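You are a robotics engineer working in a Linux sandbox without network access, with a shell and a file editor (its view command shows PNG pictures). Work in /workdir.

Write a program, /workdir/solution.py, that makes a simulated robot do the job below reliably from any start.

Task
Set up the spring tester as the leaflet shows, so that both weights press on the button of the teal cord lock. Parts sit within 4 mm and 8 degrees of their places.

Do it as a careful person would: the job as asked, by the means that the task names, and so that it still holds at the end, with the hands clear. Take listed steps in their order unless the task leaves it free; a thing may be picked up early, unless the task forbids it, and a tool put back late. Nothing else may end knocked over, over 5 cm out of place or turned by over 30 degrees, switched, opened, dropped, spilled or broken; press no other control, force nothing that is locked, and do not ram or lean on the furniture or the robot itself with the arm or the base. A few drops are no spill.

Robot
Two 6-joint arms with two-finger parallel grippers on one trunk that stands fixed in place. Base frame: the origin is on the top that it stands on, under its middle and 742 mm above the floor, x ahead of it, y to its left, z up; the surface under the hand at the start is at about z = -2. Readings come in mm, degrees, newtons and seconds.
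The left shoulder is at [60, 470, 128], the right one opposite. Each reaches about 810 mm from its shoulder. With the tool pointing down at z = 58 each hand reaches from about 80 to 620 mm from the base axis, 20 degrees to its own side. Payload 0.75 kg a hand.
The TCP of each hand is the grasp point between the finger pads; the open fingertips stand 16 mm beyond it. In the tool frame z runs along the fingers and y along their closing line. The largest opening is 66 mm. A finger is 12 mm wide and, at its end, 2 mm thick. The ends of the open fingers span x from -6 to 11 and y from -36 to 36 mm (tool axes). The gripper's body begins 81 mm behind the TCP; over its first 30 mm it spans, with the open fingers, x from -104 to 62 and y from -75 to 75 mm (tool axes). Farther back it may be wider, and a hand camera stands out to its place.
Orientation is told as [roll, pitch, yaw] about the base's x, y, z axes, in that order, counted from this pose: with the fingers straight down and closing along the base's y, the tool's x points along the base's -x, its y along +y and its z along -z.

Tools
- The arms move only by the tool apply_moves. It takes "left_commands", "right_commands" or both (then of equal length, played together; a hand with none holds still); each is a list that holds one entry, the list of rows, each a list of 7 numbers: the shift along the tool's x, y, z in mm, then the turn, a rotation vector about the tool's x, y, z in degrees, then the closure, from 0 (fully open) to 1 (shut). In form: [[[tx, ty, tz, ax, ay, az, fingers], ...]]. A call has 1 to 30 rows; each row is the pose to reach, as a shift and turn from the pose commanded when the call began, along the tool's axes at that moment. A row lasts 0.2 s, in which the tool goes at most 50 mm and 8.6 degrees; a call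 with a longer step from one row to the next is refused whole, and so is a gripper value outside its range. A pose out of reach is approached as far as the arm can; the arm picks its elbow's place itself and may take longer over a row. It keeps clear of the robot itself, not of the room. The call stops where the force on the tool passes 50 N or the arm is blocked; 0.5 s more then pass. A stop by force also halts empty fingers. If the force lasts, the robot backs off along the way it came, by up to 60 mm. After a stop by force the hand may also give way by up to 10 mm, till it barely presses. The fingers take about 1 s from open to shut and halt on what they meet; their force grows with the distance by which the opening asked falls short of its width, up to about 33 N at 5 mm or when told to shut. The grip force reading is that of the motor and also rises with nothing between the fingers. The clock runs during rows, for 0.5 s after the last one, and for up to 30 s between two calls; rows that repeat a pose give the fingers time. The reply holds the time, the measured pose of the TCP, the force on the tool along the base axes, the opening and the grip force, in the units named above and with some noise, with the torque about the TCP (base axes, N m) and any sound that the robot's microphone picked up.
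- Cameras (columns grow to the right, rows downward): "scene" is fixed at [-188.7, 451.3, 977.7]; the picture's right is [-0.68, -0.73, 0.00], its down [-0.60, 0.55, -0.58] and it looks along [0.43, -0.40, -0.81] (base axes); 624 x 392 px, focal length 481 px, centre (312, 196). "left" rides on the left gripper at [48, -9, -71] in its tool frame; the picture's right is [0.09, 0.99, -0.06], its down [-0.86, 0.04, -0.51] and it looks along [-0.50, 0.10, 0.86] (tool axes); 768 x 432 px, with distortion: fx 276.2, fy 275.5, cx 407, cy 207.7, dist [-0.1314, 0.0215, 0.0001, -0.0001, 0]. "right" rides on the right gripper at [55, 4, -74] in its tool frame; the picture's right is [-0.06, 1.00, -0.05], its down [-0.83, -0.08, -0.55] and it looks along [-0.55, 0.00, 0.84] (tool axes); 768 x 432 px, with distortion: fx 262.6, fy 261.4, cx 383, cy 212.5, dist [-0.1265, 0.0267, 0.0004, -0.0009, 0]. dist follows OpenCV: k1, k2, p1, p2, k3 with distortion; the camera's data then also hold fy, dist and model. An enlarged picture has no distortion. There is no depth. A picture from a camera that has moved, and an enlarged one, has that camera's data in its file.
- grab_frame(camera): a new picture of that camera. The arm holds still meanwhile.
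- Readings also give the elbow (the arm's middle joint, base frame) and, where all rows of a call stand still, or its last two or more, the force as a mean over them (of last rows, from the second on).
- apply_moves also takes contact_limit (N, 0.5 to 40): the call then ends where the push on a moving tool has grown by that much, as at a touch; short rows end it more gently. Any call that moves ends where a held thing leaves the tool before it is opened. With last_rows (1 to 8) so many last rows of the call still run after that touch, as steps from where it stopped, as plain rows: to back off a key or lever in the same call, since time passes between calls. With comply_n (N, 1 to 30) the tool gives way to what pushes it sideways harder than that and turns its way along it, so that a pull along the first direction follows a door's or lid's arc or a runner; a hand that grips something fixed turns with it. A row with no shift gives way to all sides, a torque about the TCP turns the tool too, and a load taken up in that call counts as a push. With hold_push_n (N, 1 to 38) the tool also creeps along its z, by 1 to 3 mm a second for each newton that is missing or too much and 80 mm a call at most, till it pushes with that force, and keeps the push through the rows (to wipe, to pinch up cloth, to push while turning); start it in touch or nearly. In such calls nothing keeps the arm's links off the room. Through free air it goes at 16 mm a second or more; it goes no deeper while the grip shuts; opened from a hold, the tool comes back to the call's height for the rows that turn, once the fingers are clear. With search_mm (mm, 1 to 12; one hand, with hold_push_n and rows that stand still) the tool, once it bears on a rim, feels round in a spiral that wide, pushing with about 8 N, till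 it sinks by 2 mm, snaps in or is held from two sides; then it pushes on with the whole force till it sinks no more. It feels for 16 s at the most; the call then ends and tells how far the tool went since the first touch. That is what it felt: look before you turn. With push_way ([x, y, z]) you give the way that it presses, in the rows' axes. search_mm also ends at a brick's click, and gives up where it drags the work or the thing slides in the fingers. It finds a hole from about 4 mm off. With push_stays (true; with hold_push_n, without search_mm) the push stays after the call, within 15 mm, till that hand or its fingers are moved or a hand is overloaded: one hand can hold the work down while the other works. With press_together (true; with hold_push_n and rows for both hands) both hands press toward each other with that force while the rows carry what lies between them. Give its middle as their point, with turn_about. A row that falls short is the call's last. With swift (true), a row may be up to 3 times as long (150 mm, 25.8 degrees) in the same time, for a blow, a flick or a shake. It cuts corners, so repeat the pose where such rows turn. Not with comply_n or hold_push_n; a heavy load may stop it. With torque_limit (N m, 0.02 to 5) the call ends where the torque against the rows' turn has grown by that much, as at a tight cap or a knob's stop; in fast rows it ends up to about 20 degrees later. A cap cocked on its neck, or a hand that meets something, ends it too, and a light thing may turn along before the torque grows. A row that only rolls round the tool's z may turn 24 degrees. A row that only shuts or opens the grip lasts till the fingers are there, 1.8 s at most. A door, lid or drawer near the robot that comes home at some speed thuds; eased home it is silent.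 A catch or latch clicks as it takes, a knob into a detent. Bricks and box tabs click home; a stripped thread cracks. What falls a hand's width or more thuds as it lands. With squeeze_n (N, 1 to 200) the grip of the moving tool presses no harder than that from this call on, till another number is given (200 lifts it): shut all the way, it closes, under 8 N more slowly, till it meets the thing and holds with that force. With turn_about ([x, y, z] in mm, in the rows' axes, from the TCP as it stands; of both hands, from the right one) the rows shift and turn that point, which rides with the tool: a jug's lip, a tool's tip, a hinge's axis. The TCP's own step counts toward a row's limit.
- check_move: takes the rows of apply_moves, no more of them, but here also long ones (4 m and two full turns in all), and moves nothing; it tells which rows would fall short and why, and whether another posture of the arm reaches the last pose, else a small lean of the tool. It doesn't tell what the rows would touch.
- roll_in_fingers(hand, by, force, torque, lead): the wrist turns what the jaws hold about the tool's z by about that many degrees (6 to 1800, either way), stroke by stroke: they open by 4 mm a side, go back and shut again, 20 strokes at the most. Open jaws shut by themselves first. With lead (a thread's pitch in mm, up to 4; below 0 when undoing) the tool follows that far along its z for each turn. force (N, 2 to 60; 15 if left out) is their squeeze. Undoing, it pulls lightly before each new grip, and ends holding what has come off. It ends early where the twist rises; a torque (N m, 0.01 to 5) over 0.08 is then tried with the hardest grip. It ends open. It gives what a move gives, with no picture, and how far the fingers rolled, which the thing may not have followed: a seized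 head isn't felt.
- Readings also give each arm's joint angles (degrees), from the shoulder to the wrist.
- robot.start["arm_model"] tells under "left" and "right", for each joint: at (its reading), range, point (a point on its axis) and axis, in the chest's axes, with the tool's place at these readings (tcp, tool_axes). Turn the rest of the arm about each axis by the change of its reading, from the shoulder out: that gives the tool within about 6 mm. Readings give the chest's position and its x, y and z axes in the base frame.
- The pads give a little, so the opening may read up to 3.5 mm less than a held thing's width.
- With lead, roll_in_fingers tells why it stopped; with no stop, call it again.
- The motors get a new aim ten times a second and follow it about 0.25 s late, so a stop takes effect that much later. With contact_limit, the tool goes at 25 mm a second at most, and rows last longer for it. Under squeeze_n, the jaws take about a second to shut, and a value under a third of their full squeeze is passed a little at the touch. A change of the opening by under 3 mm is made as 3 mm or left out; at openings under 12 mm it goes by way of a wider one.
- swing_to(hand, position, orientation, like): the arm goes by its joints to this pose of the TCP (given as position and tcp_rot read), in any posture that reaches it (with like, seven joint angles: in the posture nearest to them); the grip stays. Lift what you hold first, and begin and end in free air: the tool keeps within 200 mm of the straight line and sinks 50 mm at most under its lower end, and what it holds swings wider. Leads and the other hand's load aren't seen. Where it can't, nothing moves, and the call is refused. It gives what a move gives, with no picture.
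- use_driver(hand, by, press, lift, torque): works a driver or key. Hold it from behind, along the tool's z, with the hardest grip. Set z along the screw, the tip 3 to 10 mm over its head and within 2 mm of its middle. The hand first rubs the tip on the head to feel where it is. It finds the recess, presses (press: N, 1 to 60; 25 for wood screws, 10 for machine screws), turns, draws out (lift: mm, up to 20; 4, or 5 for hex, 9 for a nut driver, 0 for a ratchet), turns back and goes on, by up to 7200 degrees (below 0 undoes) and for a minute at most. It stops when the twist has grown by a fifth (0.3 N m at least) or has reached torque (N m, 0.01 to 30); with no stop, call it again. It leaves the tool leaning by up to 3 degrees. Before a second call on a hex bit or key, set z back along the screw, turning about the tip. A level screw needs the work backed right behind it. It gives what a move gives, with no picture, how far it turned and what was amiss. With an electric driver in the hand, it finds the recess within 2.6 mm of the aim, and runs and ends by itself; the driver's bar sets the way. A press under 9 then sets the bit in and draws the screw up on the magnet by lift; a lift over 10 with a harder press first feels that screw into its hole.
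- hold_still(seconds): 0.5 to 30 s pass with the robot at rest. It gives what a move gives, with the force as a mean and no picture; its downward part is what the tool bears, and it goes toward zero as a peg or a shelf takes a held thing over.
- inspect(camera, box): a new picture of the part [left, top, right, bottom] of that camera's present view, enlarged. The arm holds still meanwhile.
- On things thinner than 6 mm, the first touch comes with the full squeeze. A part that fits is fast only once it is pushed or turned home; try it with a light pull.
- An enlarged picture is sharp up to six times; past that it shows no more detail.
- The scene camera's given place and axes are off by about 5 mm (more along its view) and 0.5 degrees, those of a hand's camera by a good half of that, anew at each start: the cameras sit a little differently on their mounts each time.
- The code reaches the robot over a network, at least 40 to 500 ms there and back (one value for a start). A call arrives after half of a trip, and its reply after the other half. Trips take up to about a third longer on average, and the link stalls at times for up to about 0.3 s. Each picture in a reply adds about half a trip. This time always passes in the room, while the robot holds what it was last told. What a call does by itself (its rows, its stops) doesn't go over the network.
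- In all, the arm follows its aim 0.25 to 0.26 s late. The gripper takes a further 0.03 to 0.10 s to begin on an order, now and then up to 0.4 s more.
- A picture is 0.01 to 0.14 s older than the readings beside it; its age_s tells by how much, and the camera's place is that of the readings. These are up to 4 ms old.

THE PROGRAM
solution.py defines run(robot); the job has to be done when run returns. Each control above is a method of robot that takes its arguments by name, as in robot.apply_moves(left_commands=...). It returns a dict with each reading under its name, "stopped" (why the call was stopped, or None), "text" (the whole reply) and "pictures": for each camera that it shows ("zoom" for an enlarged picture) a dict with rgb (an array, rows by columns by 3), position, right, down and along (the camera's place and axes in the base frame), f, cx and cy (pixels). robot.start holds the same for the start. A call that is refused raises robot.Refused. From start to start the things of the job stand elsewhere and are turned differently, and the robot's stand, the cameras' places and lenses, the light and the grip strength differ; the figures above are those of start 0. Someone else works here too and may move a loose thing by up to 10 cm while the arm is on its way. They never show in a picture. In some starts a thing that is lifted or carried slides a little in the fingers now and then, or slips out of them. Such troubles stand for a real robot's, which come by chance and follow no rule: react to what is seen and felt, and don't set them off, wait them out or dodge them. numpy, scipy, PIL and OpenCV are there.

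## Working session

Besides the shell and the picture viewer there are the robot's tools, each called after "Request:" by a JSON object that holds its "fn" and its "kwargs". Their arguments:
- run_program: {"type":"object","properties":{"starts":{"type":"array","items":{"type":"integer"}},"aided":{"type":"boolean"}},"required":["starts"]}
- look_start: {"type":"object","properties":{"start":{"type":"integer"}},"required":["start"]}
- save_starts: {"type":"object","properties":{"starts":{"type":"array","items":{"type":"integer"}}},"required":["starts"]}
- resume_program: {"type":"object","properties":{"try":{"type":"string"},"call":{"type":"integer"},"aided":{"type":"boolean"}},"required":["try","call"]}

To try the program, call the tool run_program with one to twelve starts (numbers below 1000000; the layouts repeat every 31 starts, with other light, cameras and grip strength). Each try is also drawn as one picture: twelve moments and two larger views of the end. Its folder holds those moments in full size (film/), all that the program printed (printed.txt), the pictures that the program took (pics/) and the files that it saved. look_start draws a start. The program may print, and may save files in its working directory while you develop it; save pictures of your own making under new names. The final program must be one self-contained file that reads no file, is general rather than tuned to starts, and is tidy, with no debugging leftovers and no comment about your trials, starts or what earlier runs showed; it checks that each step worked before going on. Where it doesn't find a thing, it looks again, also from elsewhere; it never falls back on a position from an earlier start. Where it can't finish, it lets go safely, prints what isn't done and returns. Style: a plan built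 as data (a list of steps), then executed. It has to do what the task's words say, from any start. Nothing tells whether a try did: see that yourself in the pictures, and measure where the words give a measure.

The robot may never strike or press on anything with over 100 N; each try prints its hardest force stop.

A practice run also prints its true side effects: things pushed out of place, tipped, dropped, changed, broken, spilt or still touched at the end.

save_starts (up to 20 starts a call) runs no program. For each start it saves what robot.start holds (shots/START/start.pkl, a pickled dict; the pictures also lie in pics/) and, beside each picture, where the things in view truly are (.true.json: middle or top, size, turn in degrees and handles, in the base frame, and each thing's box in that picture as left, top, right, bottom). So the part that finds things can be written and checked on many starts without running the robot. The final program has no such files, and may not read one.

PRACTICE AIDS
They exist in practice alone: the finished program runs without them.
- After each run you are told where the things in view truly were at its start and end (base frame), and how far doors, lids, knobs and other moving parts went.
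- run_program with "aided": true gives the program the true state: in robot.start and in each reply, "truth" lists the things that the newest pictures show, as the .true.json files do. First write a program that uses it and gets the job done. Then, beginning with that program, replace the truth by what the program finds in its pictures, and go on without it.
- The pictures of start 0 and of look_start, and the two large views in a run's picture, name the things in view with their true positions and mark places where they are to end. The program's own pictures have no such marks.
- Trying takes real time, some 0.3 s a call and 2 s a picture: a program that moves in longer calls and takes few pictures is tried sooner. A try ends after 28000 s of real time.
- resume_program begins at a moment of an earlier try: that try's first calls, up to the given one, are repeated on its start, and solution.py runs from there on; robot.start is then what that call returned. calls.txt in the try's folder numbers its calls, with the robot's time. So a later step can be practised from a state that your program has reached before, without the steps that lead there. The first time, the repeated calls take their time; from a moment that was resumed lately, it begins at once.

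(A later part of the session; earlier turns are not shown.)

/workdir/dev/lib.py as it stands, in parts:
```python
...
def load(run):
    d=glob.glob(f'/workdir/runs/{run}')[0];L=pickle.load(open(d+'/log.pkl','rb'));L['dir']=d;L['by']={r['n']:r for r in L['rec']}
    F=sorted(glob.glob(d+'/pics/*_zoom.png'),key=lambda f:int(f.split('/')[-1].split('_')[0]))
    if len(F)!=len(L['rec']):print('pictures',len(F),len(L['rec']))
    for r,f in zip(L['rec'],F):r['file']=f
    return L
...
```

```bash
cd /workdir && cat src/e_world.py
```

```text
# ---------------------------------------------------------------- what is where, and how to get there

PINCH = np.array([3.0, 0, 14.5])  # the gripping point between the fingertips
SPARE = 10.0  # how much wider than a thing the fingers open
Move = namedtuple("Move", "cost arm tool width goal")


def leaning(tilts):
    """Tool poses that point down and lean, with the camera's side low for positive tilts."""
    return frame(turns_about(1, -np.asarray(tilts, float)) @ TOOL_DOWN)


def aloft(tools, rise, kind):
    """Tool poses that much higher, from which the camera sees past a held thing."""
    return shift(rise * Z - kind.aside * unit(tools[..., :3, 0] * (1, 1, 0))) @ tools


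HOLDS = leaning(np.arange(-135, 136, 7.5)) @ shift(-PINCH)


class World:
    def __init__(self, arms):
        self.arms = arms
        self.things = [Thing(kind) for kind in (BASE, RACK, BRIDGE, WEIGHT, WEIGHT, ROD, NEST, POST, POST, LOCK)]
        self.base, self.rack, self.rod = (self.loose(kind)[0] for kind in (BASE, RACK, ROD))
        self.table = 0.0
        self.shunned = []  # arms and postures in which the present step has failed
        self.seen, self.bare = np.zeros((2, *MAP.shape[:2]), bool)
        # Until the table has been looked over, tall things may stand anywhere and leaflets all along the back.
        self.room, self.clutter_height = np.zeros(MAP.shape[:2]), 100.0
        self.leaflets = [shift((380, y, 0)) for y in (-420, 0, 420)]

    def loose(self, kind):
        return [thing for thing in self.things if thing.kind is kind and thing.seat is None]

    def solids(self, *but):
        return [(TRUNK, np.eye(4))] + [(thing.shape, thing.pose) for thing in self.things if thing.score and thing not in but]

    def rivals(self, kind, pose):
        """The things, known to lie at a pose, that could be mistaken for one of a kind."""
        return [thing for thing in self.things if thing.score and kind in STEEL and thing.kind in STEEL and thing.seat is None
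                and norm((thing.middle() - carry(pose, kind.shape.middle))[:2]) < 1.3 * thing.kind.size + 3]

    def note(self, thing, sighting):
        thing.pose, thing.score = sighting.pose, sighting.score
        if thing is self.base and self.rod.seat is not None:
            self.rod.pose = thing.pose @ self.rod.seat
        elif thing.seat is not None:
            thing.seat = inverse(self.base.pose) @ thing.pose

    def attach(self, thing, holder, x, z):
        """From now on a fitted part counts as a piece of its holder; the rod, which sways, stays apart."""
        if thing is self.rod:
            thing.seat = inverse(holder.pose) @ thing.pose
        else:
            holder.kind = replace(holder.kind, shape=holder.shape.joined(thing.shape, x, z))
            self.things.remove(thing)

    def top_at(self, place, kind):
        """The height of what a thing would lie on at a place: the table, or a larger flat thing."""
        return self.table + max([0] + [
            thing.kind.deck for thing in self.things if thing.score and thing.shape.lines and thing.kind.size > kind.size + 5
            and thing.shape.gap(carry(inverse(thing.pose), (*place[:2], self.table + 7))) < 0])

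    def map_table(self, view):
        tints, covered = view.from_above(self.table)
        covered[covered] = view.shows(MAP[covered] + self.table * Z, self.solids())
        self.seen |= covered
        self.bare |= covered & (blurred(is_table(*tints[:2]), 3) > 0.7)

    def map_obstacles(self):
        """Finds the two leaflets by their front feet; whatever else covers the table counts as clutter."""
        bare, covered = self.bare.astype(np.float32), (self.seen & ~self.bare).astype(np.float32)
        around = box(*[np.arange(-95, 96) * CELL] * 2, [0]).reshape(191, 191, 3)
        yaws, merits = np.arange(-40, 41, 2.0), []
        for yaw in yaws:
            depth, side, _ = np.moveaxis(around @ turn(yaw * Z), 2, 0)
            front, foot, under = (((abs(side) < 210) & (depth > a) & (depth < b)).astype(np.float32)
                                  for a, b in ((-15, 0), (0, 15), (6, 180)))
            merits.append(np.minimum(cv2.filter2D(bare, -1, front), cv2.filter2D(covered, -1, foot))
                          - cv2.filter2D(bare, -1, foot + 0.3 * under) - 0.5 * cv2.filter2D(covered, -1, front))
        merits = np.array(merits) * (abs(MAP[..., 0] - 430) < 150)
        self.leaflets = []
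        while len(self.leaflets) < 2 and merits.max() > 60:
            best, row, column = np.unravel_index(merits.argmax(), merits.shape)
            self.leaflets.append(frame(turn(yaws[best] * Z), MAP[row, column] + self.table * Z))
            merits *= abs(MAP[..., 1] - MAP[row, column, 1]) > 390
        clutter = (blurred(covered, 5) > 0.7) | (blurred(self.seen, 40) < 0.05)
        for shape, pose in self.solids():
            for z in (5, 38):
                clutter &= shape.gap(carry(inverse(pose), MAP + (self.table + z) * Z)) > 14
        self.room, self.clutter_height = CELL * cv2.distanceTransform(np.uint8(~clutter), cv2.DIST_L2, 5), 42.0

    def gaps(self, arm, q, hand, *but, now=False):
        """How far the arm stays from each obstacle (rows) in each posture (columns).

        The other hand counts where it is `now`, or else at its home, to which it will have gone.
        """
        centres, radii = arm.body(q, hand)
        cells = np.clip((centres[..., :2] - MAP[0, 0, :2]) / CELL + 0.5, 0, np.array(MAP.shape[:2]) - 1).astype(int)
        height = centres[..., 2] - self.table
        gaps = [height + 3, -FENCE.gap(centres), np.maximum(self.room[cells[..., 0], cells[..., 1]] - 4, height - self.clutter_height)]
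        for shape, pose in (*self.solids(*but), *[(LEAFLET, pose) for pose in self.leaflets],
                            *[(HAND, other.tool() if now else other.home) for other in self.arms if other is not arm]):
            local = carry(inverse(pose), centres)
            gap = norm(local - shape.middle, axis=-1) - shape.radius
            close = gap < radii + 30
            gap[close] = shape.gap(local[close])
            gaps.append(gap)
        return (np.array(gaps) - radii).min(-1)

    def strain(self, arm, tools, hand, *but, margin=12.0):
        """How awkward and how cramped tool poses are; infinite for those that can't be taken."""
        q = arm.solve(tools)
        slack = np.minimum(q - LOWEST, HIGHEST - q)
        possible = (slack > 0).all(-1) & (tools[..., 2, 2] < -0.1)
        q, slack, tools = q[possible], slack[possible], tools[possible]
        gaps = self.gaps(arm, q, hand, *but)
        cramped = np.where(gaps < -2, np.inf, np.maximum(1 - gaps / margin, 0) ** 2 + 2 * np.maximum(1 - 6 * gaps / margin, 0) ** 2)
        awkward = (np.maximum(1 - slack / 20, 0) ** 2).sum(1) + (q[:, 3] / 150) ** 2 + (q[:, 5] / 220) ** 2
        awkward += (np.maximum(38 - q[:, 2], 0) / 10) ** 2  # a stretched arm aims badly
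        awkward += sum(2 * np.exp(-(norm(q - posture, axis=1) / 25) ** 2) for failed, posture in self.shunned if failed is arm)
        cost = np.full(possible.shape, np.inf)
        cost[possible] = cramped.sum(0) + awkward + 2 * (tools[:, 2, 0] + 0.2) ** 2 + 10 * tools[:, 2, 1] ** 2
        return cost

    def vantages(self, arm, points, distance, hand, *but):
        """Tool poses from which the camera looks at one of the points past the fingertips, and their costs."""
        ahead = arm.mount[:3, 3] + distance * unit(np.array([-0.27, 0, 1]))
        tools = (shift(np.reshape(points, (-1, 1, 1, 3))) @ ANY_SPIN[::2, None] @ leaning([-30, -10, 10, 30])
                 @ shift(-ahead)).reshape(-1, 4, 4)
        costs = self.strain(arm, tools, hand, *but, margin=40.0)
        if not (costs < 4).any():
            raise Trouble(f"the {arm.side} hand has no room to look from")
        return tools[costs < 4], costs[costs < 4]

    def route(self, arm, goal, hand, *but):
        """Closely spaced postures that lead to a tool pose clear of everything, or None."""
        start, end = arm.q, arm.solve(goal)
        wanted = np.minimum(self.gaps(arm, np.array([start, end]), hand, *but, now=True).min(1) - 1, 20)
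        lowest = min(arm.tool()[2, 3], goal[2, 3])
        if norm((goal - arm.tool())[:2, 3]) > 50 or abs(end - start).max() > 30:
            lowest = self.table + 110 + hand[:, 2].max()
        best = (-np.inf, None)
        detours = itertools.product((0, 40, 90, 140, 190), (0, 60, 130, 200, -61), *[(0, -35, -80)] * 2)
        for rise, inward, *ends in sorted(detours, key=norm):
            first, last = arm.raised(start, lowest + rise, ends[0]), arm.raised(end, lowest + rise, ends[1])
            corners = [start, first, arm.raised((first + last) / 2, lowest + rise, inward), last, end]
            way = np.vstack([np.linspace(a, b, 30) for a, b in zip(corners, corners[1:])])
            gaps = self.gaps(arm, way, hand, *but, now=True).min(1)
            if (gaps >= wanted).all():
                return way
            best = max(best, ((gaps - np.minimum(wanted - 2, 4)).min(), way), key=lambda option: option[0])
        return best[1] if best[0] >= 0 else None

    def access(self, arm, tools, width, thing, rise):
        """The cost of coming down onto tool poses from that much higher."""
        hand = hand_balls(width + SPARE)
        costs = self.strain(arm, tools, hand, thing)
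        for higher in (shift(rise / 2 * Z) @ tools, shift(rise * Z) @ tools, aloft(tools, rise, thing.kind)):
            possible = np.isfinite(costs)
            costs[possible] = np.maximum(costs[possible], self.strain(arm, higher[possible], hand, thing))
        return costs

    def holds(self, thing, pose, rise=30.0, travel=0.0):
        """For each arm, grip and tilt: the best tool pose for holding a thing at a pose, and its cost."""
        shape = (len(self.arms), len(thing.kind.grips), len(HOLDS))
        tools, costs = np.zeros((*shape, 4, 4)), np.zeros(shape)
        for (i, arm), (j, (grip, width)) in itertools.product(enumerate(self.arms), enumerate(thing.kind.grips)):
            options = pose @ np.array(thing.kind.spins)[:, None] @ nudge(grip) @ HOLDS
            cost = self.access(arm, options, width, thing, rise) + 0.2 * j + travel * abs(arm.solve(options) - arm.q).sum(-1)
            tools[i, j], costs[i, j] = options[cost.argmin(0), range(len(HOLDS))], cost.min(0)
        return tools, costs

    def free_poses(self, thing):
        """Ways to lay a thing down on clear stretches of the table."""
        places = MAP[::6, ::6].reshape(-1, 3) + self.table * Z
        room = np.min([(self.room * self.bare)[::6, ::6].ravel()]
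                      + [shape.gap(carry(inverse(pose), places + z * Z)) for shape, pose in self.solids(thing) for z in (5, 38)], 0)
        merit = np.where(room > thing.shape.radius + 8, np.minimum(room, 80) - 0.15 * norm(places - (230, 0, 0), axis=1), -np.inf)
        for _ in range(7):
            if np.isfinite(merit.max()):
                place = places[merit.argmax()]
                merit[norm(places - place, axis=1) < 70] = -np.inf
                for rest in thing.kind.parks:
                    stands = abs(turn(rest)[2, 2]) > 0.99 and not thing.shape.lines
                    for yaw in range(0, 360, 360 if stands else 45):
                        yield thing.kind.lying(rest, yaw, place)

    def plan(self, thing, goal, rise):
        """The best way to take a thing to its goal, or else to a place on the table that leads on to it."""
        tools, taking = self.holds(thing, thing.pose, travel=0.002)
        placing = self.holds(thing, goal, rise)
        placing = placing[1] + 60 * placing[0][..., 2, 0] ** 4

        def best(costs, pose):
            arm, grip, tilt = np.unravel_index(costs.argmin(), costs.shape)
            return Move(costs.min(), self.arms[arm], tools[arm, grip, tilt], thing.kind.grips[grip][1], pose)

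        moves = [best(taking + placing, None)]
        if moves[0].cost > 6:
            relays = [(pose, self.holds(thing, pose)[1] + 1.5) for pose in self.free_poses(thing)]
            for _ in range(3):
                placing = np.min([placing] + [there + (there + placing).min() for _, there in relays], 0)
            moves += [best(taking + there + (there + placing).min(), pose) for pose, there in relays]
        return min(moves, key=lambda move: move.cost)
```

```bash
cd /workdir && sed -n 1,270p src/f_job.py
```

```text
# ---------------------------------------------------------------- the job

# How far a thing may be from where it is expected: three shifts and three turns.
UNCALIBRATED = (12, 12, 12, 3, 3, 6)
SPOTTED = (6, 6, 4, 1, 1, 8)
FALLEN = (6, 6, 5, 4, 4, 8)
KNOWN = (3, 3, 4, 0.6, 0.6, 3)
SWAYING = (3, 3, 3, 2, 2, 1)
JUST_SEEN = (1, 1, 0.5, 0.1, 0.1, 0.5)
SEATED = (1.5, 1.5, 3, 2, 2, 2)
HELD_FAST = (1, 0.7, 1, 0.5, 1, 0.5)
SLIPPED = (2.5, 0.7, 2.5, 1, 4, 1)
# How far an arm may be from its readings: six joint angles, then the camera's shifts and turns.
ARM_DOUBT = np.array([1.5, 0.5, 0.5, 4, 1.5, 1.7, 2.5, 2.5, 2.5, 0.25, 0.25, 0.25])
# The least scores of a thing: where it is expected, after a long search, and at first sight.
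CONFIRMED, LIKELY, SURE = 0.33, 0.48, 0.58


def score_of(sighting):
    return sighting.score


class Job:
    def __init__(self, robot):
        self.robot = robot
        self.arms = [Arm(robot, "left"), Arm(robot, "right")]
        self.world = World(self.arms)
        self.arm = self.arms[0]  # the one at work; the other waits at its side
        self.aimed = (self.arm, self.arm.q)  # where it was last sent
        self.kind, self.holder, self.seat, self.depth = None, None, None, 0.0  # the fitting at hand
        self.held, self.grip, self.width = None, None, 0.0  # the thing in the fingers, its pose in the tool, its width
        self.origin = None  # where it was picked up

    # ---- moving

    def hand(self):
        """Balls that fill the working hand and what it holds."""
        if self.held is None:
            return hand_balls(self.arm.opening)
        points = carry(self.grip, self.held.shape.edges(100 * X, 12)[0])
        return np.vstack([hand_balls(self.width), np.insert(points, 3, 3.0, axis=1)])

    def go(self, tool):
        self.aimed = (self.arm, self.arm.solve(tool))
        way = self.world.route(self.arm, tool, self.hand(), self.held)
        if way is None:
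            raise Trouble(f"the {self.arm.side} arm has no clear way")
        self.arm.glide(way)
        if norm((self.arm.tool() - tool)[:3, 3]) > 15:
            raise Trouble(f"the {self.arm.side} arm fell short of its goal")

    def visit(self, tools, merits):
        """Goes to the best of some tool poses that there is a clear way to, and tells which it is."""
        for best in np.argsort(-merits)[:8]:
            if self.world.route(self.arm, tools[best], self.hand(), self.held) is not None:
                break
        self.go(tools[best])
        return best

    def rise(self, height):
        start = self.arm.tool()
        self.arm.follow(np.array([self.arm.raised(self.arm.q, start[2, 3] + up)
                                  for up in height * np.linspace(0, 1, int(height / 6) + 3)[1:] ** 1.5]))

    def use(self, arm):
        if arm is not self.arm:
            self.go(self.arm.home)
            self.arm = arm

    def park_both(self):
        for arm in sorted(self.arms, key=lambda arm: -arm.tool()[2, 3]):
            self.arm = arm
            self.go(arm.home)

    # ---- looking

    def look(self, shape=None, pose=None, margin=12):
        """A picture from the working hand: enlarged round a shape, or whole."""
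        arm, points = self.arm, None
        arm.come_to_rest()
        if shape is not None:
            points = (carry(pose, shape.corners)[:, None] + box(*[(-margin, margin)] * 2, [0])).reshape(-1, 3)
        picture = self.robot.inspect(camera=arm.side, box=arm.window(points))["pictures"]["zoom"]
        if self.held:
            self.held.pose = arm.tool() @ self.grip
        view = View(picture, arm.tool() @ arm.mount, (finger_shape(arm.opening), arm.tool()), arm.greens)
        if shape is None:
            view.sample_green()
        return view

    def sight(self, thing, doubt):
        """Measures a thing where it is expected, and tells whether it is there."""
        view, sightings = self.look(thing.shape, thing.pose), []
        for farther in np.outer((0, -1, 1), doubt[2] * unit(thing.middle() - view.camera[:3, 3])):
            sightings.append(view.locate(thing.kind, shift(farther) @ thing.pose, shift(thing.middle()), doubt, self.world.solids(thing)))
            if sightings[0].score > SURE:
                break
        sighting = max(sightings, key=score_of)
        if sighting.score > CONFIRMED:
            self.world.note(thing, sighting)
        return sighting.score > CONFIRMED

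    def suspects(self, view, kind):
        """For each place in a whole picture where a thing of a kind may be, its possible poses, marked if fallen."""
        world = self.world
        seats = [self.goal()] if kind is self.kind else []
        if kind is POST and world.rack.score:
            seats += list(world.rack.pose @ shift(RACK_HOLES))
        for pose in seats:
            if view.shows(carry(pose, np.outer((0.3, 1), kind.shape.height * Z))).all():
                yield [(pose, False)]
        for place, yaw in itertools.islice(view.patches(kind, world.table + kind.deck - 3), 4):
            lift = world.top_at(place, kind) - world.table
            place = place + world.table * Z + lift * (view.camera[:3, 3] - place) / view.camera[2, 3]
            yield [(kind.lying(rest, yaw + more, place), number > 0) for number, rest in enumerate(kind.rests)
                   for more in ((0, 180) if abs(turn(rest)[0, 2]) > 0.1 else kind.headings)]

    def examine(self, kind, guesses, doubt):
        """The best fit among the guesses at one place, in an enlarged picture."""
        view = self.look(kind.shape, guesses[0][0], 20)
        others = self.world.solids(*self.world.loose(kind))
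        sightings = []
        for guess, fallen in guesses:
            pose = guess
            for _ in range(2):
                sighting = view.locate(kind, pose, shift(carry(pose, kind.shape.middle)), FALLEN if fallen else doubt, others)
                pose = sighting.pose
                if sighting.score < 0.15:
                    break
            score = sighting.score * (0.85 if fallen else 1) * min(1, sighting.share / 0.55) + 0.12 * kind.plain
            afloat = carry(pose, kind.shape.corners)[:, 2].min() - carry(guess, kind.shape.corners)[:, 2].min()
            sightings.append(sighting._replace(score=score - (afloat / (9 * doubt[2])) ** 2))
        return max(sightings, key=score_of)

    def scan(self, view, least):
        """Looks in a whole picture for the things that are missing."""
        world = self.world
        for kind in dict.fromkeys(thing.kind for thing in world.things if not thing.score):
            sightings = [self.examine(kind, guesses, SPOTTED) for guesses in self.suspects(view, kind)
                         if all(rival.score < 0.7 for rival in world.rivals(kind, guesses[0][0]))]
            for sighting in sorted(sightings, key=score_of, reverse=True):
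                missing = [thing for thing in world.loose(kind) if not thing.score]
                rivals = world.rivals(kind, sighting.pose)
                if missing and sighting.score > max([least, *map(score_of, rivals)]):
                    world.note(missing[0], sighting)
                    for rival in rivals:
                        rival.score = 0.0

    def sweep(self, arms, near=None):
        """Yields whole pictures, each of where most is still unseen, and the share that has never been seen."""
        world = self.world
        places = box(range(40, 560, 20), range(-480, 450, 20), [world.table])
        places = places[TRUNK.gap(places) > 10]
        need = np.ones(len(places)) if near is None else 0.003 + np.exp(-(norm((places - near)[:, :2], axis=1) / 110) ** 2)
        fresh = np.ones(len(places), bool)
        aims = box(range(100, 500, 75), range(-350, 351, 100), [world.table])
        choices = []
        for arm in arms:
            tools, costs = world.vantages(arm, aims, 370, self.hand(), self.held)
            cameras = tools @ arm.mount
            rays = places - cameras[:, None, :3, 3]
            right, down, along = np.moveaxis(rays @ cameras[:, :3, :3], 2, 0)
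            tips = carry(inverse(arm.mount), carry(self.grip, self.held.shape.corners) if self.held else [PINCH])
            lens = arm.lens
            sees = ((abs(right) < 0.8 * lens["cx"] / lens["f"] * along) & (down > -0.78 * lens["cy"] / lens["f"] * along)
                    & (down < (min(tips[:, 1] / tips[:, 2]) - 0.1) * along) & (unit(rays)[..., 2] < -0.76))
            choices.append((arm, tools, costs, sees))
        for _ in range(24):
            gains = [sees @ need / (4 + costs + 0.005 * abs(arm.solve(tools) - arm.q).sum(1) + 3 * (arm is not self.arm))
                     for arm, tools, costs, sees in choices]
            which = np.argmax([gain.max() for gain in gains])
            arm, tools, costs, sees = choices[which]
            self.use(arm)
            if not self.held and arm.opening < WIDEST - 5:
                arm.fingers(WIDEST)
            best = self.visit(tools, gains[which])
            need[sees[best]] *= 0.1
            fresh &= ~sees[best]
            costs += 4 * (norm((tools - tools[best])[:, :3, 3], axis=1) < 60)
            yield self.look(), fresh.mean()

    def seek(self, thing):
        """Searches for a thing and its like, first round where it was last seen."""
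        alike = self.world.loose(thing.kind)
        for lost in alike + [self.world.rack] * (thing.kind is POST):
            lost.score = 0.0
        views = self.sweep([self.arm] if self.held else self.arms, None if thing.pose is None else thing.middle())
        for number, (view, _) in enumerate(views):
            self.scan(view, SURE if number < 3 else LIKELY)
            if (all if number < 12 else any)(lost.score for lost in alike):
                return
        raise Trouble(f"the {thing.kind.name} is nowhere to be seen")

    def spot_base(self, view):
        sightings = [self.examine(BASE, guesses, UNCALIBRATED) for guesses in self.suspects(view, BASE)]
        return max((sighting for sighting in sightings if sighting.score > 0.55), key=score_of, default=None)

    def calibrate(self):
        """Learns the joints' and cameras' errors and the table's height by viewing the base from many sides."""
        world, records = self.world, []
        sighting = next(filter(None, (self.spot_base(view) for view, _ in self.sweep(self.arms, 200 * X))), None)
        if sighting is None:
            raise Trouble("the base is nowhere to be seen")
        world.note(world.base, sighting)

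        def adopt(values):
            for arm, errors in zip(self.arms, values[:24].reshape(2, 12) * ARM_DOUBT):
                arm.offsets, arm.mount = errors[:6], arm.told_mount @ nudge(errors[6:])
            world.base.pose = frame(turn(values[27] * Z), values[24:27])

        def misfit(values):
            adopt(values)
            return np.concatenate([values[:24], [values[26] / 10]] + [
                weight @ as_six(inverse(world.base.pose @ pivot) @ arm.tool(q) @ arm.mount @ seen @ pivot)
                for arm, q, seen, pivot, weight in records])

        values = np.concatenate([np.zeros(24), sighting.pose[:3, 3], [heading(sighting.pose[:3, 0])]])
        for arm in sorted(self.arms, key=lambda arm: arm is not self.arm):
            self.use(arm)
            visited = []
            for distance in (320, 260, *[230] * 12):
                tools, costs = world.vantages(arm, world.base.middle(), distance, self.hand())
                novelty = np.min([norm((arm.solve(tools) - q) * (1, 1, 1, 1, 1, 0.4), axis=1) for q in visited] or [0], 0)
                self.visit(tools, novelty / 25 - costs)
                visited.append(arm.q)
                sighting = self.spot_base(self.look())
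                if sighting:
                    pivot = inverse(sighting.pose) @ shift(carry(sighting.pose, BASE.shape.middle))
                    weight = np.linalg.cholesky(inverse(inverse(sighting.certainty) + np.diag([0.16] * 3 + [0.06] * 3))).T
                    records.append((arm, arm.q, inverse(arm.tool() @ arm.mount) @ sighting.pose, pivot, weight))
                    values = least_squares(misfit, values, loss="soft_l1", f_scale=2.0, ftol=1e-4).x
                    adopt(values)
                    world.table = values[26]
                    errors = norm(misfit(values)[25:].reshape(-1, 6), axis=1)
                    if sum(error < 6 for error, record in zip(errors, records) if record[0] is arm) >= 8:
                        break
            else:
                raise Trouble(f"the {arm.side} hand's views of the base disagree")

    def survey(self):
        """Finds all the parts and the obstacles."""
        for number, (view, unseen) in enumerate(self.sweep(self.arms)):
            self.scan(view, SURE if number < 12 else LIKELY)
            self.world.map_table(view)
            if unseen < 0.04 and all(thing.score for thing in self.world.things):
                break
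        self.world.map_obstacles()

    # ---- handling

    def hover(self, thing, tool):
        """The pose straight above a grasp from which the fingertips are clear of the thing."""
        return shift((carry(thing.pose, thing.shape.corners)[:, 2].max() - carry(tool, PINCH)[2] + 22) * Z) @ tool

    def goal(self):
        return self.holder.pose @ self.seat

    def choose(self):
        """The part to fetch and the way to take it. One that lies at the seat comes first."""
        parts = self.world.loose(self.kind)
        if not all(thing.score for thing in parts):
            self.seek(min(parts, key=score_of))
        parts = [thing for thing in parts if norm((thing.middle() - self.goal()[:3, 3])[:2]) < 60] or parts
        thing, move = min(((thing, self.world.plan(thing, self.goal(), self.depth + 15)) for thing in parts),
                          key=lambda option: option[1].cost)
        if not np.isfinite(move.cost):
            thing.score = 0.0
            raise Trouble(f"no hand can get at the {thing.kind.name}")
        return thing, move
```

```bash
cd /workdir && sed -n 271,510p src/f_job.py; cat dev/debug_tail.py
```

```text
    def approach(self):
        """Brings a hand over a part, looking and planning again until the plan holds from close by."""
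        world, looked = self.world, False
        for _ in range(7):
            thing, move = self.choose()
            above = self.hover(thing, move.tool)
            if looked and move.arm is self.arm and abs(as_six(inverse(self.arm.tool()) @ above)).max() < 9:
                return thing, move
            self.use(move.arm)
            if abs(self.arm.opening - move.width - SPARE) > 3:
                self.arm.fingers(move.width + SPARE)
            self.go(above)
            looked = self.sight(thing, KNOWN)
            if not looked:
                thing.score = 0.0
            for other in world.things:
                if looked and other is not thing and other.score and other.seat is None and other.shape.gap(
                        carry(inverse(other.pose) @ move.tool, PINCH)) < move.width / 2 + 25:
                    self.sight(other, KNOWN)
        raise Trouble(f"the {thing.kind.name} is not where it is seen from afar")

    def take(self, thing, move):
        arm, above = self.arm, self.hover(thing, move.tool)
        arm.settle(above, within=1.2)
        arm.line(move.tool, step=6)
        arm.settle(move.tool, within=0.7)
        arm.fingers(move.width - 2, rows=5)
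        arm.fingers(0)
        self.held, self.grip, self.width, self.origin = thing, inverse(arm.tool()) @ thing.pose, move.width, thing.pose
        self.check_grip()
        arm.load = thing.kind.weight
        self.rise(above[2, 3] - move.tool[2, 3])
        self.measure_grip()

    def check_grip(self):
        if not -4 < self.arm.opening - self.width < 1.5:
            raise Trouble(f"the fingers do not hold the {self.held.kind.name}")

    def measure_grip(self):
        """Sees how the held thing sits in the fingers now."""
        self.check_grip()
        thing = self.held
        view = self.look(thing.shape, self.arm.tool() @ self.grip)
        pivot = self.arm.tool() @ shift(PINCH)

        def slipped(x, z, tip, doubt=SLIPPED):
            pose = pivot @ nudge(np.array([x, 0, z, 0, tip, 0])) @ inverse(pivot) @ thing.pose
            return view.locate(thing.kind, pose, pivot, doubt, self.world.solids(thing))

        sighting = slipped(0, 0, 0, HELD_FAST)
        for slips in (box([0], [0], (0, -8, 8)), box((-7, 0, 7), (-7, 0, 7), range(-45, 46, 15))):
            sighting = max([sighting, *itertools.starmap(slipped, slips)], key=lambda sighting: sighting.support)
            if sighting.score > LIKELY:
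                break
        if sighting.score < CONFIRMED:
            raise Trouble(f"the {thing.kind.name} can't be made out in the fingers")
        thing.pose, self.grip = sighting.pose, inverse(self.arm.tool()) @ sighting.pose

    def tool_for(self, goal, rise):
        """Among the like poses of the held thing at a goal, the one that suits the arm best."""
        poses = goal @ np.array(self.held.kind.spins)
        tools = poses @ inverse(self.grip)
        costs = self.world.access(self.arm, tools, self.width, self.held, rise) + 0.001 * abs(self.arm.solve(tools) - self.arm.q).sum(1)
        return poses[costs.argmin()], costs.min()

    def release(self):
        """Lets the held thing down to rest, opens the fingers and draws them up clear of it."""
        arm, thing = self.arm, self.held
        thing.pose, self.held, arm.load = arm.tool() @ self.grip, None, 0.0
        arm.fingers(self.width + SPARE, rows=4)
        self.rise((self.hover(thing, arm.tool()) - arm.tool())[2, 3])

    def wiggle(self, tool):
        """Circles round a pose under a light push, so that chamfers can draw the held thing in."""
        phase = np.linspace(0, 1, 22)
        circle = 1.5 * np.sin(np.pi * phase)[:, None] * turns_about(2, 900 * phase)[..., 0]
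        self.arm.follow(self.arm.solve(shift(circle) @ tool), press=3.0)

    def lower(self, tool_at, heights):
        """Steps down through heights until something holds the hand up, and tells the height reached."""
        for height in heights:
            self.arm.line(tool_at(height), step=4)
            lag = (self.arm.tool() - tool_at(height))[2, 3]
            if lag > 4.5:
                break
        return height + lag

    def put_down(self, goal):
        pose, _ = self.tool_for(goal, 30)
        self.go(shift(30 * Z) @ pose @ inverse(self.grip))
        self.measure_grip()
        tool = pose @ inverse(self.grip)
        self.lower(lambda height: shift(height * Z) @ tool, np.arange(12, -20, -2.5))
        self.release()

    def insert(self):
        """Lines the held thing up by eye over its seat, and lowers it in."""
        arm, thing, base, holder, depth = self.arm, self.held, self.world.base, self.holder, self.depth
        for _ in range(3):
            pose, cost = self.tool_for(self.goal(), depth + 15)
            if not np.isfinite(cost):
                self.set_aside()
                raise Trouble(f"the {thing.kind.name} can't reach its seat as it is held")
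            before = holder.pose
            self.go(aloft(pose @ inverse(self.grip), depth + 15, thing.kind))
            if not self.sight(holder, KNOWN if holder is base else SWAYING):
                self.seek(base)
            elif norm((holder.pose - before)[:3, 3]) < 10:
                break
        else:
            raise Trouble(f"the {holder.kind.name} is not where it is seen from afar")
        seat = inverse(before) @ pose

        def tool_at(height):
            return holder.pose @ shift(height * Z) @ seat @ inverse(self.grip)

        self.measure_grip()
        arm.line(tool_at(depth + 15), step=8, free=True)
        arm.line(tool_at(depth + 5), step=4, free=True)
        if holder is base:
            self.sight(base, JUST_SEEN)
        self.measure_grip()
        arm.settle(tool_at(depth + 2.5), 0.6, carry(self.grip, box((-42, 42) if thing.kind is BRIDGE else [0], [0], [0])), 8)
        heights = np.array([*np.arange(depth, max(depth - 7, 0.5), -2), *np.arange(depth - 11, 3, -7), -0.5])
        height = self.lower(tool_at, heights)
        for _ in range(2):
            if height > 1.8:
                self.wiggle(tool_at(height - 1))
                height = self.lower(tool_at, heights[heights < height - 2])
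        if height > 3:
            arm.line(tool_at(depth + 6), step=4)
            raise Trouble(f"the {thing.kind.name} caught on the rim")
        self.release()
        self.rise(max(tool_at(depth + 10)[2, 3] - arm.tool()[2, 3], 1))
        self.sight(holder, JUST_SEEN if holder is base else SWAYING)
        thing.pose = holder.pose @ seat

    def is_seated(self, thing):
        error = inverse(self.goal()) @ thing.pose
        off = carry(error, thing.shape.middle) - thing.shape.middle
        return norm(off[:2]) < 3 and abs(off[2]) < 3.5 and min(
            angle_between(error[:3, 2], spin[:3, 2]) for spin in thing.kind.spins) < 6

    def fit(self, kind, x, z, depth):
        """Fetches a part, lowers it by `depth` to its place on the base or the rod, and sees that it sits there."""
        world, thing = self.world, self.held
        self.kind, self.holder, self.seat, self.depth = kind, world.rod if kind is WEIGHT else world.base, shift((x, 0, z)), depth
        for _ in range(6):
            if self.held is None:
                thing, move = self.approach()
                if self.is_seated(thing):
                    break
                self.take(thing, move)
                if move.goal is not None:
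                    self.put_down(move.goal)
                    continue
            self.insert()
            if self.sight(thing, SEATED) and self.is_seated(thing):
                break
        else:
            raise Trouble(f"the {kind.name} is not seen in its seat")
        world.attach(thing, self.holder, x, z)

    def check_tester(self):
        """Looks in under the bridge: the cord lock has to be there, with the loaded rod standing on its button."""
        world, base, rod = self.world, self.world.base, self.world.rod
        lock = carry(base.pose, box((-2, 0, 2), (-2, 0, 2), range(33, 42)))
        tools, costs = world.vantages(self.arm, lock[-1], 230, self.hand())
        across = unit((tools @ self.arm.mount)[:, :3, 3] - lock[-1]) @ base.pose[:3, 1]
        self.visit(tools, 30 * abs(across) - costs)
        if not (self.sight(base, KNOWN) and self.sight(rod, SEATED)) or abs(rod.seat[2, 3] - 42) > 3.5:
            raise Trouble("the loaded rod is not seen at the button's height")
        view = self.look(base.shape, base.pose)
        if LOCK.colour(*view.at(view.tints, view.project(lock)).T).mean() < 0.15:
            raise Trouble("the cord lock is not seen under the rod")

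    def set_aside(self):
        """Lays what the hand holds down on a clear stretch of the table, or else where it came from."""
        if self.held:
            options = [self.tool_for(pose, 30) for pose in self.world.free_poses(self.held)]
            pose, cost = min(options, key=lambda option: option[1], default=(None, np.inf))
            self.put_down(pose if np.isfinite(cost) else self.origin)

    def recover(self, failures):
        """Draws the hand up. It opens if it has lost what it held, and gives up a hold that keeps failing."""
        self.world.shunned.append(self.aimed)
        if self.held and not -4 < self.arm.opening - self.width < 1.5:
            self.held.pose, self.held.score = self.arm.tool() @ self.grip, 0.0
            self.held, self.arm.load = None, 0.0
            self.arm.fingers(min(max(self.arm.opening, self.width) + SPARE, WIDEST))
        if self.arm.tool()[2, 3] < 220:
            self.rise(40)
        if failures % 3 == 0:
            self.set_aside()


Step = namedtuple("Step", "name action details", defaults=[()])
PLAN = [
    Step("raise both hands", Job.park_both),
    Step("measure the arms against the base", Job.calibrate),
    Step("find the parts", Job.survey),
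    Step("nest into the base's pocket", Job.fit, (NEST, 0, 12, 6)),
    Step("cord lock into the nest, button up", Job.fit, (LOCK, 0, 20, 8)),
    Step("first post into the base", Job.fit, (POST, -42, 8.5, 9.5)),
    Step("second post into the base", Job.fit, (POST, 42, 8.5, 9.5)),
    Step("bridge onto the posts", Job.fit, (BRIDGE, 0, 58, 9.5)),
    Step("push rod through the bridge", Job.fit, (ROD, 0, 43.5, 28.5)),
    Step("first weight onto the rod", Job.fit, (WEIGHT, 0, 41, 50)),
    Step("second weight onto the rod", Job.fit, (WEIGHT, 0, 59, 32)),
    Step("check the tester from the side", Job.check_tester),
    Step("take both hands away", Job.park_both),
]


def attempt(job, step, tries=7):
    job.world.shunned.clear()
    for number in range(tries):
        try:
            if number:
                job.recover(number)
            step.action(job, *step.details)
            return True
        except (Trouble, job.robot.Refused) as trouble:
            print(f"{step.name}: {trouble}")
    return False


def run(robot):
    job = Job(robot)
    for number, step in enumerate(PLAN):
        if not attempt(job, step):
            attempt(job, Step("lay the part down", Job.set_aside), 2)
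            attempt(job, PLAN[-1], 2)
            print("Not done: " + "; ".join(step.name for step in PLAN[number:]))
            return
    print("The spring tester is set up.")


# ======== dev only
import pickle,time,traceback
np.set_printoptions(suppress=True,precision=2,linewidth=200)
DBG=open('debug.txt','w');REC=[];JOB=[]
def dbg(*a):
    print(*a,file=DBG,flush=True)
def _wrap(cls,name,after=None,before=None):
    f=getattr(cls,name)
    def g(self,*a,**k):
        if before:before(self,*a,**k)
        r=f(self,*a,**k)
        if after:after(self,r,*a,**k)
        return r
    setattr(cls,name,g)
def _sh(s): return s.__dict__.setdefault('_t',(s.pieces,s.lines,s.rings,s.sleeves))
TN={'base':'tester base','rack':'tester rack','bridge':'guide bridge','weight':'ring weight','push rod':'push rod','nest':'brass nest','post':'tester post','cord lock':'cord lock'}
class _Robot:
    def __init__(s,r): s.r=r;s.n=0;s.truth=None
    def __getattr__(s,k):
        f=getattr(s.r,k)
        if k in('start','Refused'):return f
        def g(**a):
            s.n+=1;r=f(**a);s.last=r
            if k=='inspect':s.truth=r.get('truth')
            if r['stopped'] or 'ound' in r['text']:dbg('   !!',s.n,r['stopped'],[l for l in r['text'].split('\n') if 'ound' in l])
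            return r
        return g
def _look(job,view,*a,**k):
    p=dict(job.robot.last['pictures']['zoom']);p.pop('rgb')
    view.rec=dict(n=job.robot.n,pic=p,camera=view.camera,tool=job.arm.tool(),opening=job.arm.opening,side=job.arm.side,q=job.arm.q,fits=[],truth=job.robot.truth,table=job.world.table,wide=not a,greens=list(view.greens));REC.append(view.rec)
def _locate(view,s,shape,pose,pivot,doubt,blockers=()):
    view.rec['fits'].append(dict(kind=shape.name,start=pose,pivot=pivot,doubt=doubt,pose=s.pose,score=s.score,support=s.support,shape=_sh(shape.shape),blockers=[(_sh(b),p) for b,p in blockers]))
def terr(kind,pose):
    m=carry(pose,{'cord lock':8*Z,'base':9*Z}.get(kind.name,kind.shape.middle))
    c=[m-x['centre'] for x in JOB[0].robot.truth or () if x['name']==TN[kind.name]]
    return 'at '+str(m.round(1))+' z'+str(pose[:3,2])+(' err '+str(min(c,key=norm).round(1)) if c else '')
def _sight(job,r,thing,doubt,*a,**k):
    f=max(REC[-1]['fits'],key=lambda f:f['score']);P=f['pivot']
    dbg('   sight',job.robot.n,thing.kind.name,r,round(f['score'],2),as_six(inverse(P)@f['pose']@inverse(f['start'])@P),terr(thing.kind,f['pose']))
_wrap(Job,'look',_look);_wrap(View,'locate',_locate);_wrap(Job,'sight',_sight)
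_wrap(Job,'examine',lambda j,s,kind,*a:dbg('   examine',j.robot.n,kind.name,round(s.score,2),terr(kind,s.pose)))
_wrap(Job,'measure_grip',lambda j,r,*a,**k:dbg('   grip',j.robot.n,len(REC[-1]['fits']),round(max(REC[-1]['fits'],key=lambda f:f['support'])['score'],2),as_six(shift(-PINCH)@j.grip@inverse(j._g)@shift(PINCH)),j.arm.opening,terr(j.held.kind,j.held.pose)),lambda j,*a,**k:setattr(j,'_g',j.grip))
_wrap(Job,'go',lambda j,r,T:dbg('  go',j.robot.n,j.arm.side,T[:3,3].round(),j.arm.q.round(),'off',(j.arm.tool()-T)[:3,3].round(1)))
_wrap(Arm,'settle',lambda a,r,T,*x,**k:dbg('   settle',a.robot.n-a._n,(a.tool()-T)[:3,3],turn_vector(a.tool()@inverse(T))),lambda a,*x,**k:setattr(a,'_n',a.robot.n))
_wrap(Arm,'line',lambda a,r,T,*x,**k:dbg('   line',a.robot.n,(a.tool()-T)[:3,3],a.reply[a.side+'_ft_force']))
_wrap(Job,'wiggle',lambda j,r,T,*a:dbg('   wiggle',j.robot.n,(j.arm.tool()-T)[:3,3],j.arm.reply[j.arm.side+'_ft_force']))
_wrap(World,'plan',lambda w,m,t,*a:dbg('  plan',t.kind.name,m.arm.side,round(m.cost,1),'lean',np.degrees(np.arcsin(-m.tool[2,0])).round(),m.arm.solve(m.tool).round(),None if m.goal is None else (m.goal[:3,3],m.goal[:3,2]),round(time.process_time()-w._t,1),'s'),lambda w,*a:setattr(w,'_t',time.process_time()))
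_wrap(Job,'seek',None,lambda j,t:dbg('  SEEK',t.kind.name))
_wrap(Job,'__init__',lambda j,*a:JOB.append(j))
MOT=[]
_wrap(Arm,'send',lambda a,r,aims,*x,**k:MOT.append(dict(n=a.robot.n,side=a.side,q0=a._q0,q1=a.q,aims=a.angles(aims),load=a.load,f=a.reply[a.side+'_ft_force'],path=a._path,ways=a._ways)),lambda a,*x,**k:setattr(a,'_q0',a.q))
_wrap(Arm,'aims',None,lambda a,path,ways=0.,*x:(setattr(a,'_path',path),setattr(a,'_ways',ways)))
FAULT=0;DROPPED={}
_follow=Arm.follow;_glide=Arm.glide;FAULTY=()
def _faulty_glide(arm,way):
    job=JOB[0]
    if FAULT and job.held is not None and job.held not in DROPPED and (not FAULTY or job.held.kind.name in FAULTY):
        rng=np.random.default_rng(int(abs(job.robot.start['left_position'][0])*10)+len(DROPPED)+100*FAULT);DROPPED[job.held]=1
        def follow(path,**k):
            n=rng.integers(2,len(path));p=np.vstack([path,path[-1],path[-1]])[:n+3];c=np.where(np.arange(len(p))<n-1,1,1-(job.width+7)/66)
            dbg('  FAULT',job.held.kind.name,n,len(path),arm.tool(path[n])[:3,3].round())
            try:arm.send(arm.aims(p),c)
            finally:arm.opening=0;arm.closure=c[-1]
            raise Trouble('injected drop')
        arm.follow=follow
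        try:_glide(arm,way)
        finally:del arm.follow
    _glide(arm,way)
Arm.glide=_faulty_glide
_ti=Trouble.__init__
def _tinit(s,*a): dbg('  TROUBLE',JOB[0].robot.n,*a);_ti(s,*a)
Trouble.__init__=_tinit
_attempt=attempt
def attempt(job,step,*a):
    dbg('STEP',step.name,'call',job.robot.n,'t',job.arm.reply['time_s'],'cpu',round(time.process_time()))
    if STOP and step.name.startswith(STOP):raise SystemExit
    r=_attempt(job,step,*a)
    if step.action.__name__=='calibrate':
        for a in job.arms:dbg('  CAL',a.side,a.offsets,as_six(inverse(a.told_mount)@a.mount))
        dbg('  CAL base',as_six(job.world.base.pose))
    if step.action.__name__=='survey':
        dbg('  LEAFLETS',[as_six(p).round() for p in job.world.leaflets])
        w=job.world;SURVEY.update(things=[(t.kind.name,t.pose,t.score) for t in w.things],seen=w.seen.copy(),bare=w.bare.copy(),room=w.room.astype('f2'),leaflets=w.leaflets,table=w.table)
    return r
SURVEY={}
_run=run
def run(robot):
    try:_run(_Robot(robot))
    except SystemExit:pass
    finally:
        j=JOB[0];dbg('END call',j.robot.n,'t',j.arm.reply['time_s'],'cpu',round(time.process_time()))
        pickle.dump(dict(rec=REC,survey=SURVEY,mot=MOT,cal=[(a.offsets,a.mount) for a in j.arms],start=dict(robot.start)),open('log.pkl','wb'))
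```

```bash
cd /workdir && ls runs | tail -14; head -30 runs/018_start32/debug.txt; head -20 runs/018_start32/calls.txt; python3 - <<'E'
import pickle,numpy as np
np.set_printoptions(suppress=True,precision=1,linewidth=200)
L=pickle.load(open('runs/018_start32/log.pkl','rb'))
s=L['start']
for k in s:
    if k.startswith(('left','right')):print(k,s[k])
print(s['arm_model']['right']['range'])
for m in L['mot'][:6]:
    print(m['n'],m['side'],m['q0'],m['q1']);print(m['aims'][::4])
E
```

```text
017_start40
017_start42
018_start11
018_start32
018_start33
018_start41
018_start43
018_start44
018_start45
018_start46
018_start47
018_start48
018_start49
018_start50
STEP raise both hands call 0 t 0.0 cpu 0
  go 2 left [320. 423. 330.] [-10. -94.  75.  -0. 109. -10.] off [ 0.3  1.9 -0.1]
   !! 4 stopped in row 28 (right hand): the arm was blocked; the commanded pose is now the measured one []
  TROUBLE 4 the right arm stopped: stopped in row 28 (right hand): the arm was blocked; the commanded pose is now the measured one
  go 5 left [320. 423. 330.] [-10. -94.  75.  -0. 108. -10.] off [ 1.6  1.7 -0.5]
   !! 7 stopped in row 21 (right hand): the arm was blocked; the commanded pose is now the measured one []
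  TROUBLE 7 the right arm stopped: stopped in row 21 (right hand): the arm was blocked; the commanded pose is now the measured one
  go 8 left [320. 423. 330.] [-10. -94.  75.  -0. 108. -10.] off [1.6 1.3 0.2]
   !! 10 stopped in row 20 (right hand): the arm was blocked; the commanded pose is now the measured one []
  TROUBLE 10 the right arm stopped: stopped in row 20 (right hand): the arm was blocked; the commanded pose is now the measured one
  go 11 left [320. 423. 330.] [-10. -94.  75.   0. 109. -10.] off [ 0.3  0.1 -0.4]
  go 13 right [ 320. -423.  330.] [ 11. -94.  75.  -0. 109.  10.] off [0.9 1.  0.5]
STEP measure the arms against the base call 13 t 36.7 cpu 3
  go 14 right [204. -37. 273.] [ 72. -65.  53.  -2.  92.  12.] off [ 2.   0.6 -0.9]
   examine 17 base 0.75 at [215.5  87.6  12.7] z[ 0.03 -0.04  1.  ] err [-16.5   5.6   8.7]
   examine 18 base 0.25 at [539.1 -82.8  -4.4] z[0.01 0.01 1.  ] err [ 307.1 -164.8   -8.4]
  go 19 right [219.  10. 240.] [ 70. -54.  42.   3.  93. -19.] off [-0.9  0.2  0.1]
   examine 23 base 0.79 at [220.5  86.   13. ] z[ 0.04 -0.03  1.  ] err [-11.5   4.    9. ]
   examine 24 base -0.0 at [-28.6  12.2  12. ] z[ 0.01 -0.    1.  ] err [-260.6  -69.8    8. ]
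  go 25 right [187. -23. 154.] [ 78. -74.  93. -10.  43.  25.] off [-0.1 -1.  -1.7]
   examine 29 base 0.73 at [235.   74.9   7.6] z[-0.02 -0.    1.  ] err [ 3.  -7.1  3.6]
  go 31 right [232.  68. 158.] [ 71. -41.  35.   5.  85. 161.] off [ 0.7 -0.1 -0.2]
   examine 34 base 0.81 at [235.1  77.6   7.2] z[0. 0. 1.] err [ 3.1 -4.4  3.2]
  go 36 right [283.   3. 128.] [ 55. -54.  67.  32.  65. -76.] off [0.4 0.6 0.6]
   examine 39 base 0.78 at [236.7  78.3   4.6] z[-0.   -0.01  1.  ] err [ 4.7 -3.7  0.6]
  go 40 right [199.  53. 152.] [ 78. -46.  44.  -5.  83.  47.] off [ 0.4 -0.3  4.7]
   examine 43 base 0.75 at [235.9  77.9   4.6] z[ 0.   -0.01  1.  ] err [ 3.9 -4.1  0.6]
  go 44 right [239. -13. 128.] [ 63. -67.  88.  21.  42. -38.] off [ 0.2 -0.3 -0.3]
   examine 47 base 0.79 at [235.1  77.8   4.1] z[0. 0. 1.] err [ 3.1 -4.2  0.1]
  go 49 right [231.  17. 145.] [ 66. -64.  80.  18.  47. 147.] off [-0.  -1.6  0.9]
1 0.8 s swing_to
2 2.8 s apply_moves
3 3.9 s swing_to
4 10.8 s apply_moves
5 12.3 s apply_moves
6 13.6 s swing_to
7 19.0 s apply_moves
8 20.6 s apply_moves
9 21.9 s swing_to
10 27.1 s apply_moves
11 28.7 s apply_moves
12 32.4 s swing_to
13 36.7 s apply_moves
14 42.0 s apply_moves
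15 43.2 s hold_still
16 43.4 s inspect
17 43.8 s inspect
18 45.1 s inspect
19 48.9 s apply_moves
20 50.1 s hold_still
left_position [323.4, 386.0, 268.9]
left_tcp_rot [0.3, 1.1, -0.1]
left_ft_force [0.5, -0.2, 1.0]
left_moment [-0.01, -0.02, 0.0]
left_gripper_width 66.0
left_finger_force 0.0
left_joint angles [17.7, -14.5, 0.0, 97.8, 0.0, 97.9, 17.5]
left_elbow [42.9, 475.0, 432.9]
right_position [286.8, 16.1, 199.1]
right_tcp_rot [-1.4, 0.8, 0.7]
right_ft_force [-0.8, 0.4, -1.7]
right_moment [-0.05, 0.04, -0.01]
right_gripper_width 66.0
right_finger_force 0.2
right_joint angles [65.0, 52.3, 0.0, 11.1, 0.1, 118.2, 64.3]
right_elbow [176.0, -222.0, 265.0]
[[-175.0, 175.0], [-104.0, 70.0], [0.0, 0.0], [2.0, 178.0], [-175.0, 175.0], [-105.0, 126.0], [-175.0, 175.0]]
2 left [-17.6 -93.3  86.5  -0.   97.9 -17.6] [ -9.8 -93.9  75.1  -0.1 108.5 -10. ]
[[-16.3 -94.3  83.8   0.1  99.6 -16.2]
 [-10.  -94.6  73.9   0.  108.9  -9.9]]
5 left [ -9.8 -93.9  75.1  -0.1 108.5 -10. ] [ -9.8 -93.8  75.1  -0.  108.2 -10. ]
[[-10.3 -93.8  73.9   0.1 108.9 -10.5]]
8 left [ -9.8 -93.8  75.1  -0.  108.2 -10. ] [ -9.9 -93.6  74.9  -0.  108.5 -10.1]
[[-10.5 -93.7  73.8  -0.  108.8 -10.6]]
11 left [ -9.9 -93.6  74.9  -0.  108.5 -10.1] [-10.2 -93.7  75.    0.  108.7 -10.3]
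[[-10.6 -94.5  74.8   0.1 109.  -10.7]]
13 right [ 39.  -39.9   7.3   0.2 118.4  39.2] [ 10.5 -93.6  74.7  -0.1 108.7  10.2]
[[ 39.  -42.6   8.    0.1 118.1  38.8]
 [ 37.  -55.5  24.8   0.  114.7  37.1]
 [ 24.3 -73.9  48.3  -0.  111.8  24.4]
 [ 13.  -90.2  69.2   0.  109.3  13. ]
 [ 10.  -94.6  74.8  -0.  108.6   9.9]]
14 right [ 10.5 -93.6  74.7  -0.1 108.7  10.2] [ 72.4 -64.8  52.5  -2.3  92.4  12.4]
[[ 11.2 -93.4  73.5  -0.3 108.4  10.5]
 [ 21.8 -88.6  69.8  -0.6 105.7  10.9]
 [ 40.2 -80.2  63.2  -1.2 100.9  11.5]
 [ 58.2 -71.9  56.7  -1.8  96.2  12.1]
 [ 70.  -66.5  52.5  -2.2  93.2  12.5]
 [ 72.8 -65.3  51.5  -2.3  92.5  12.6]]
```

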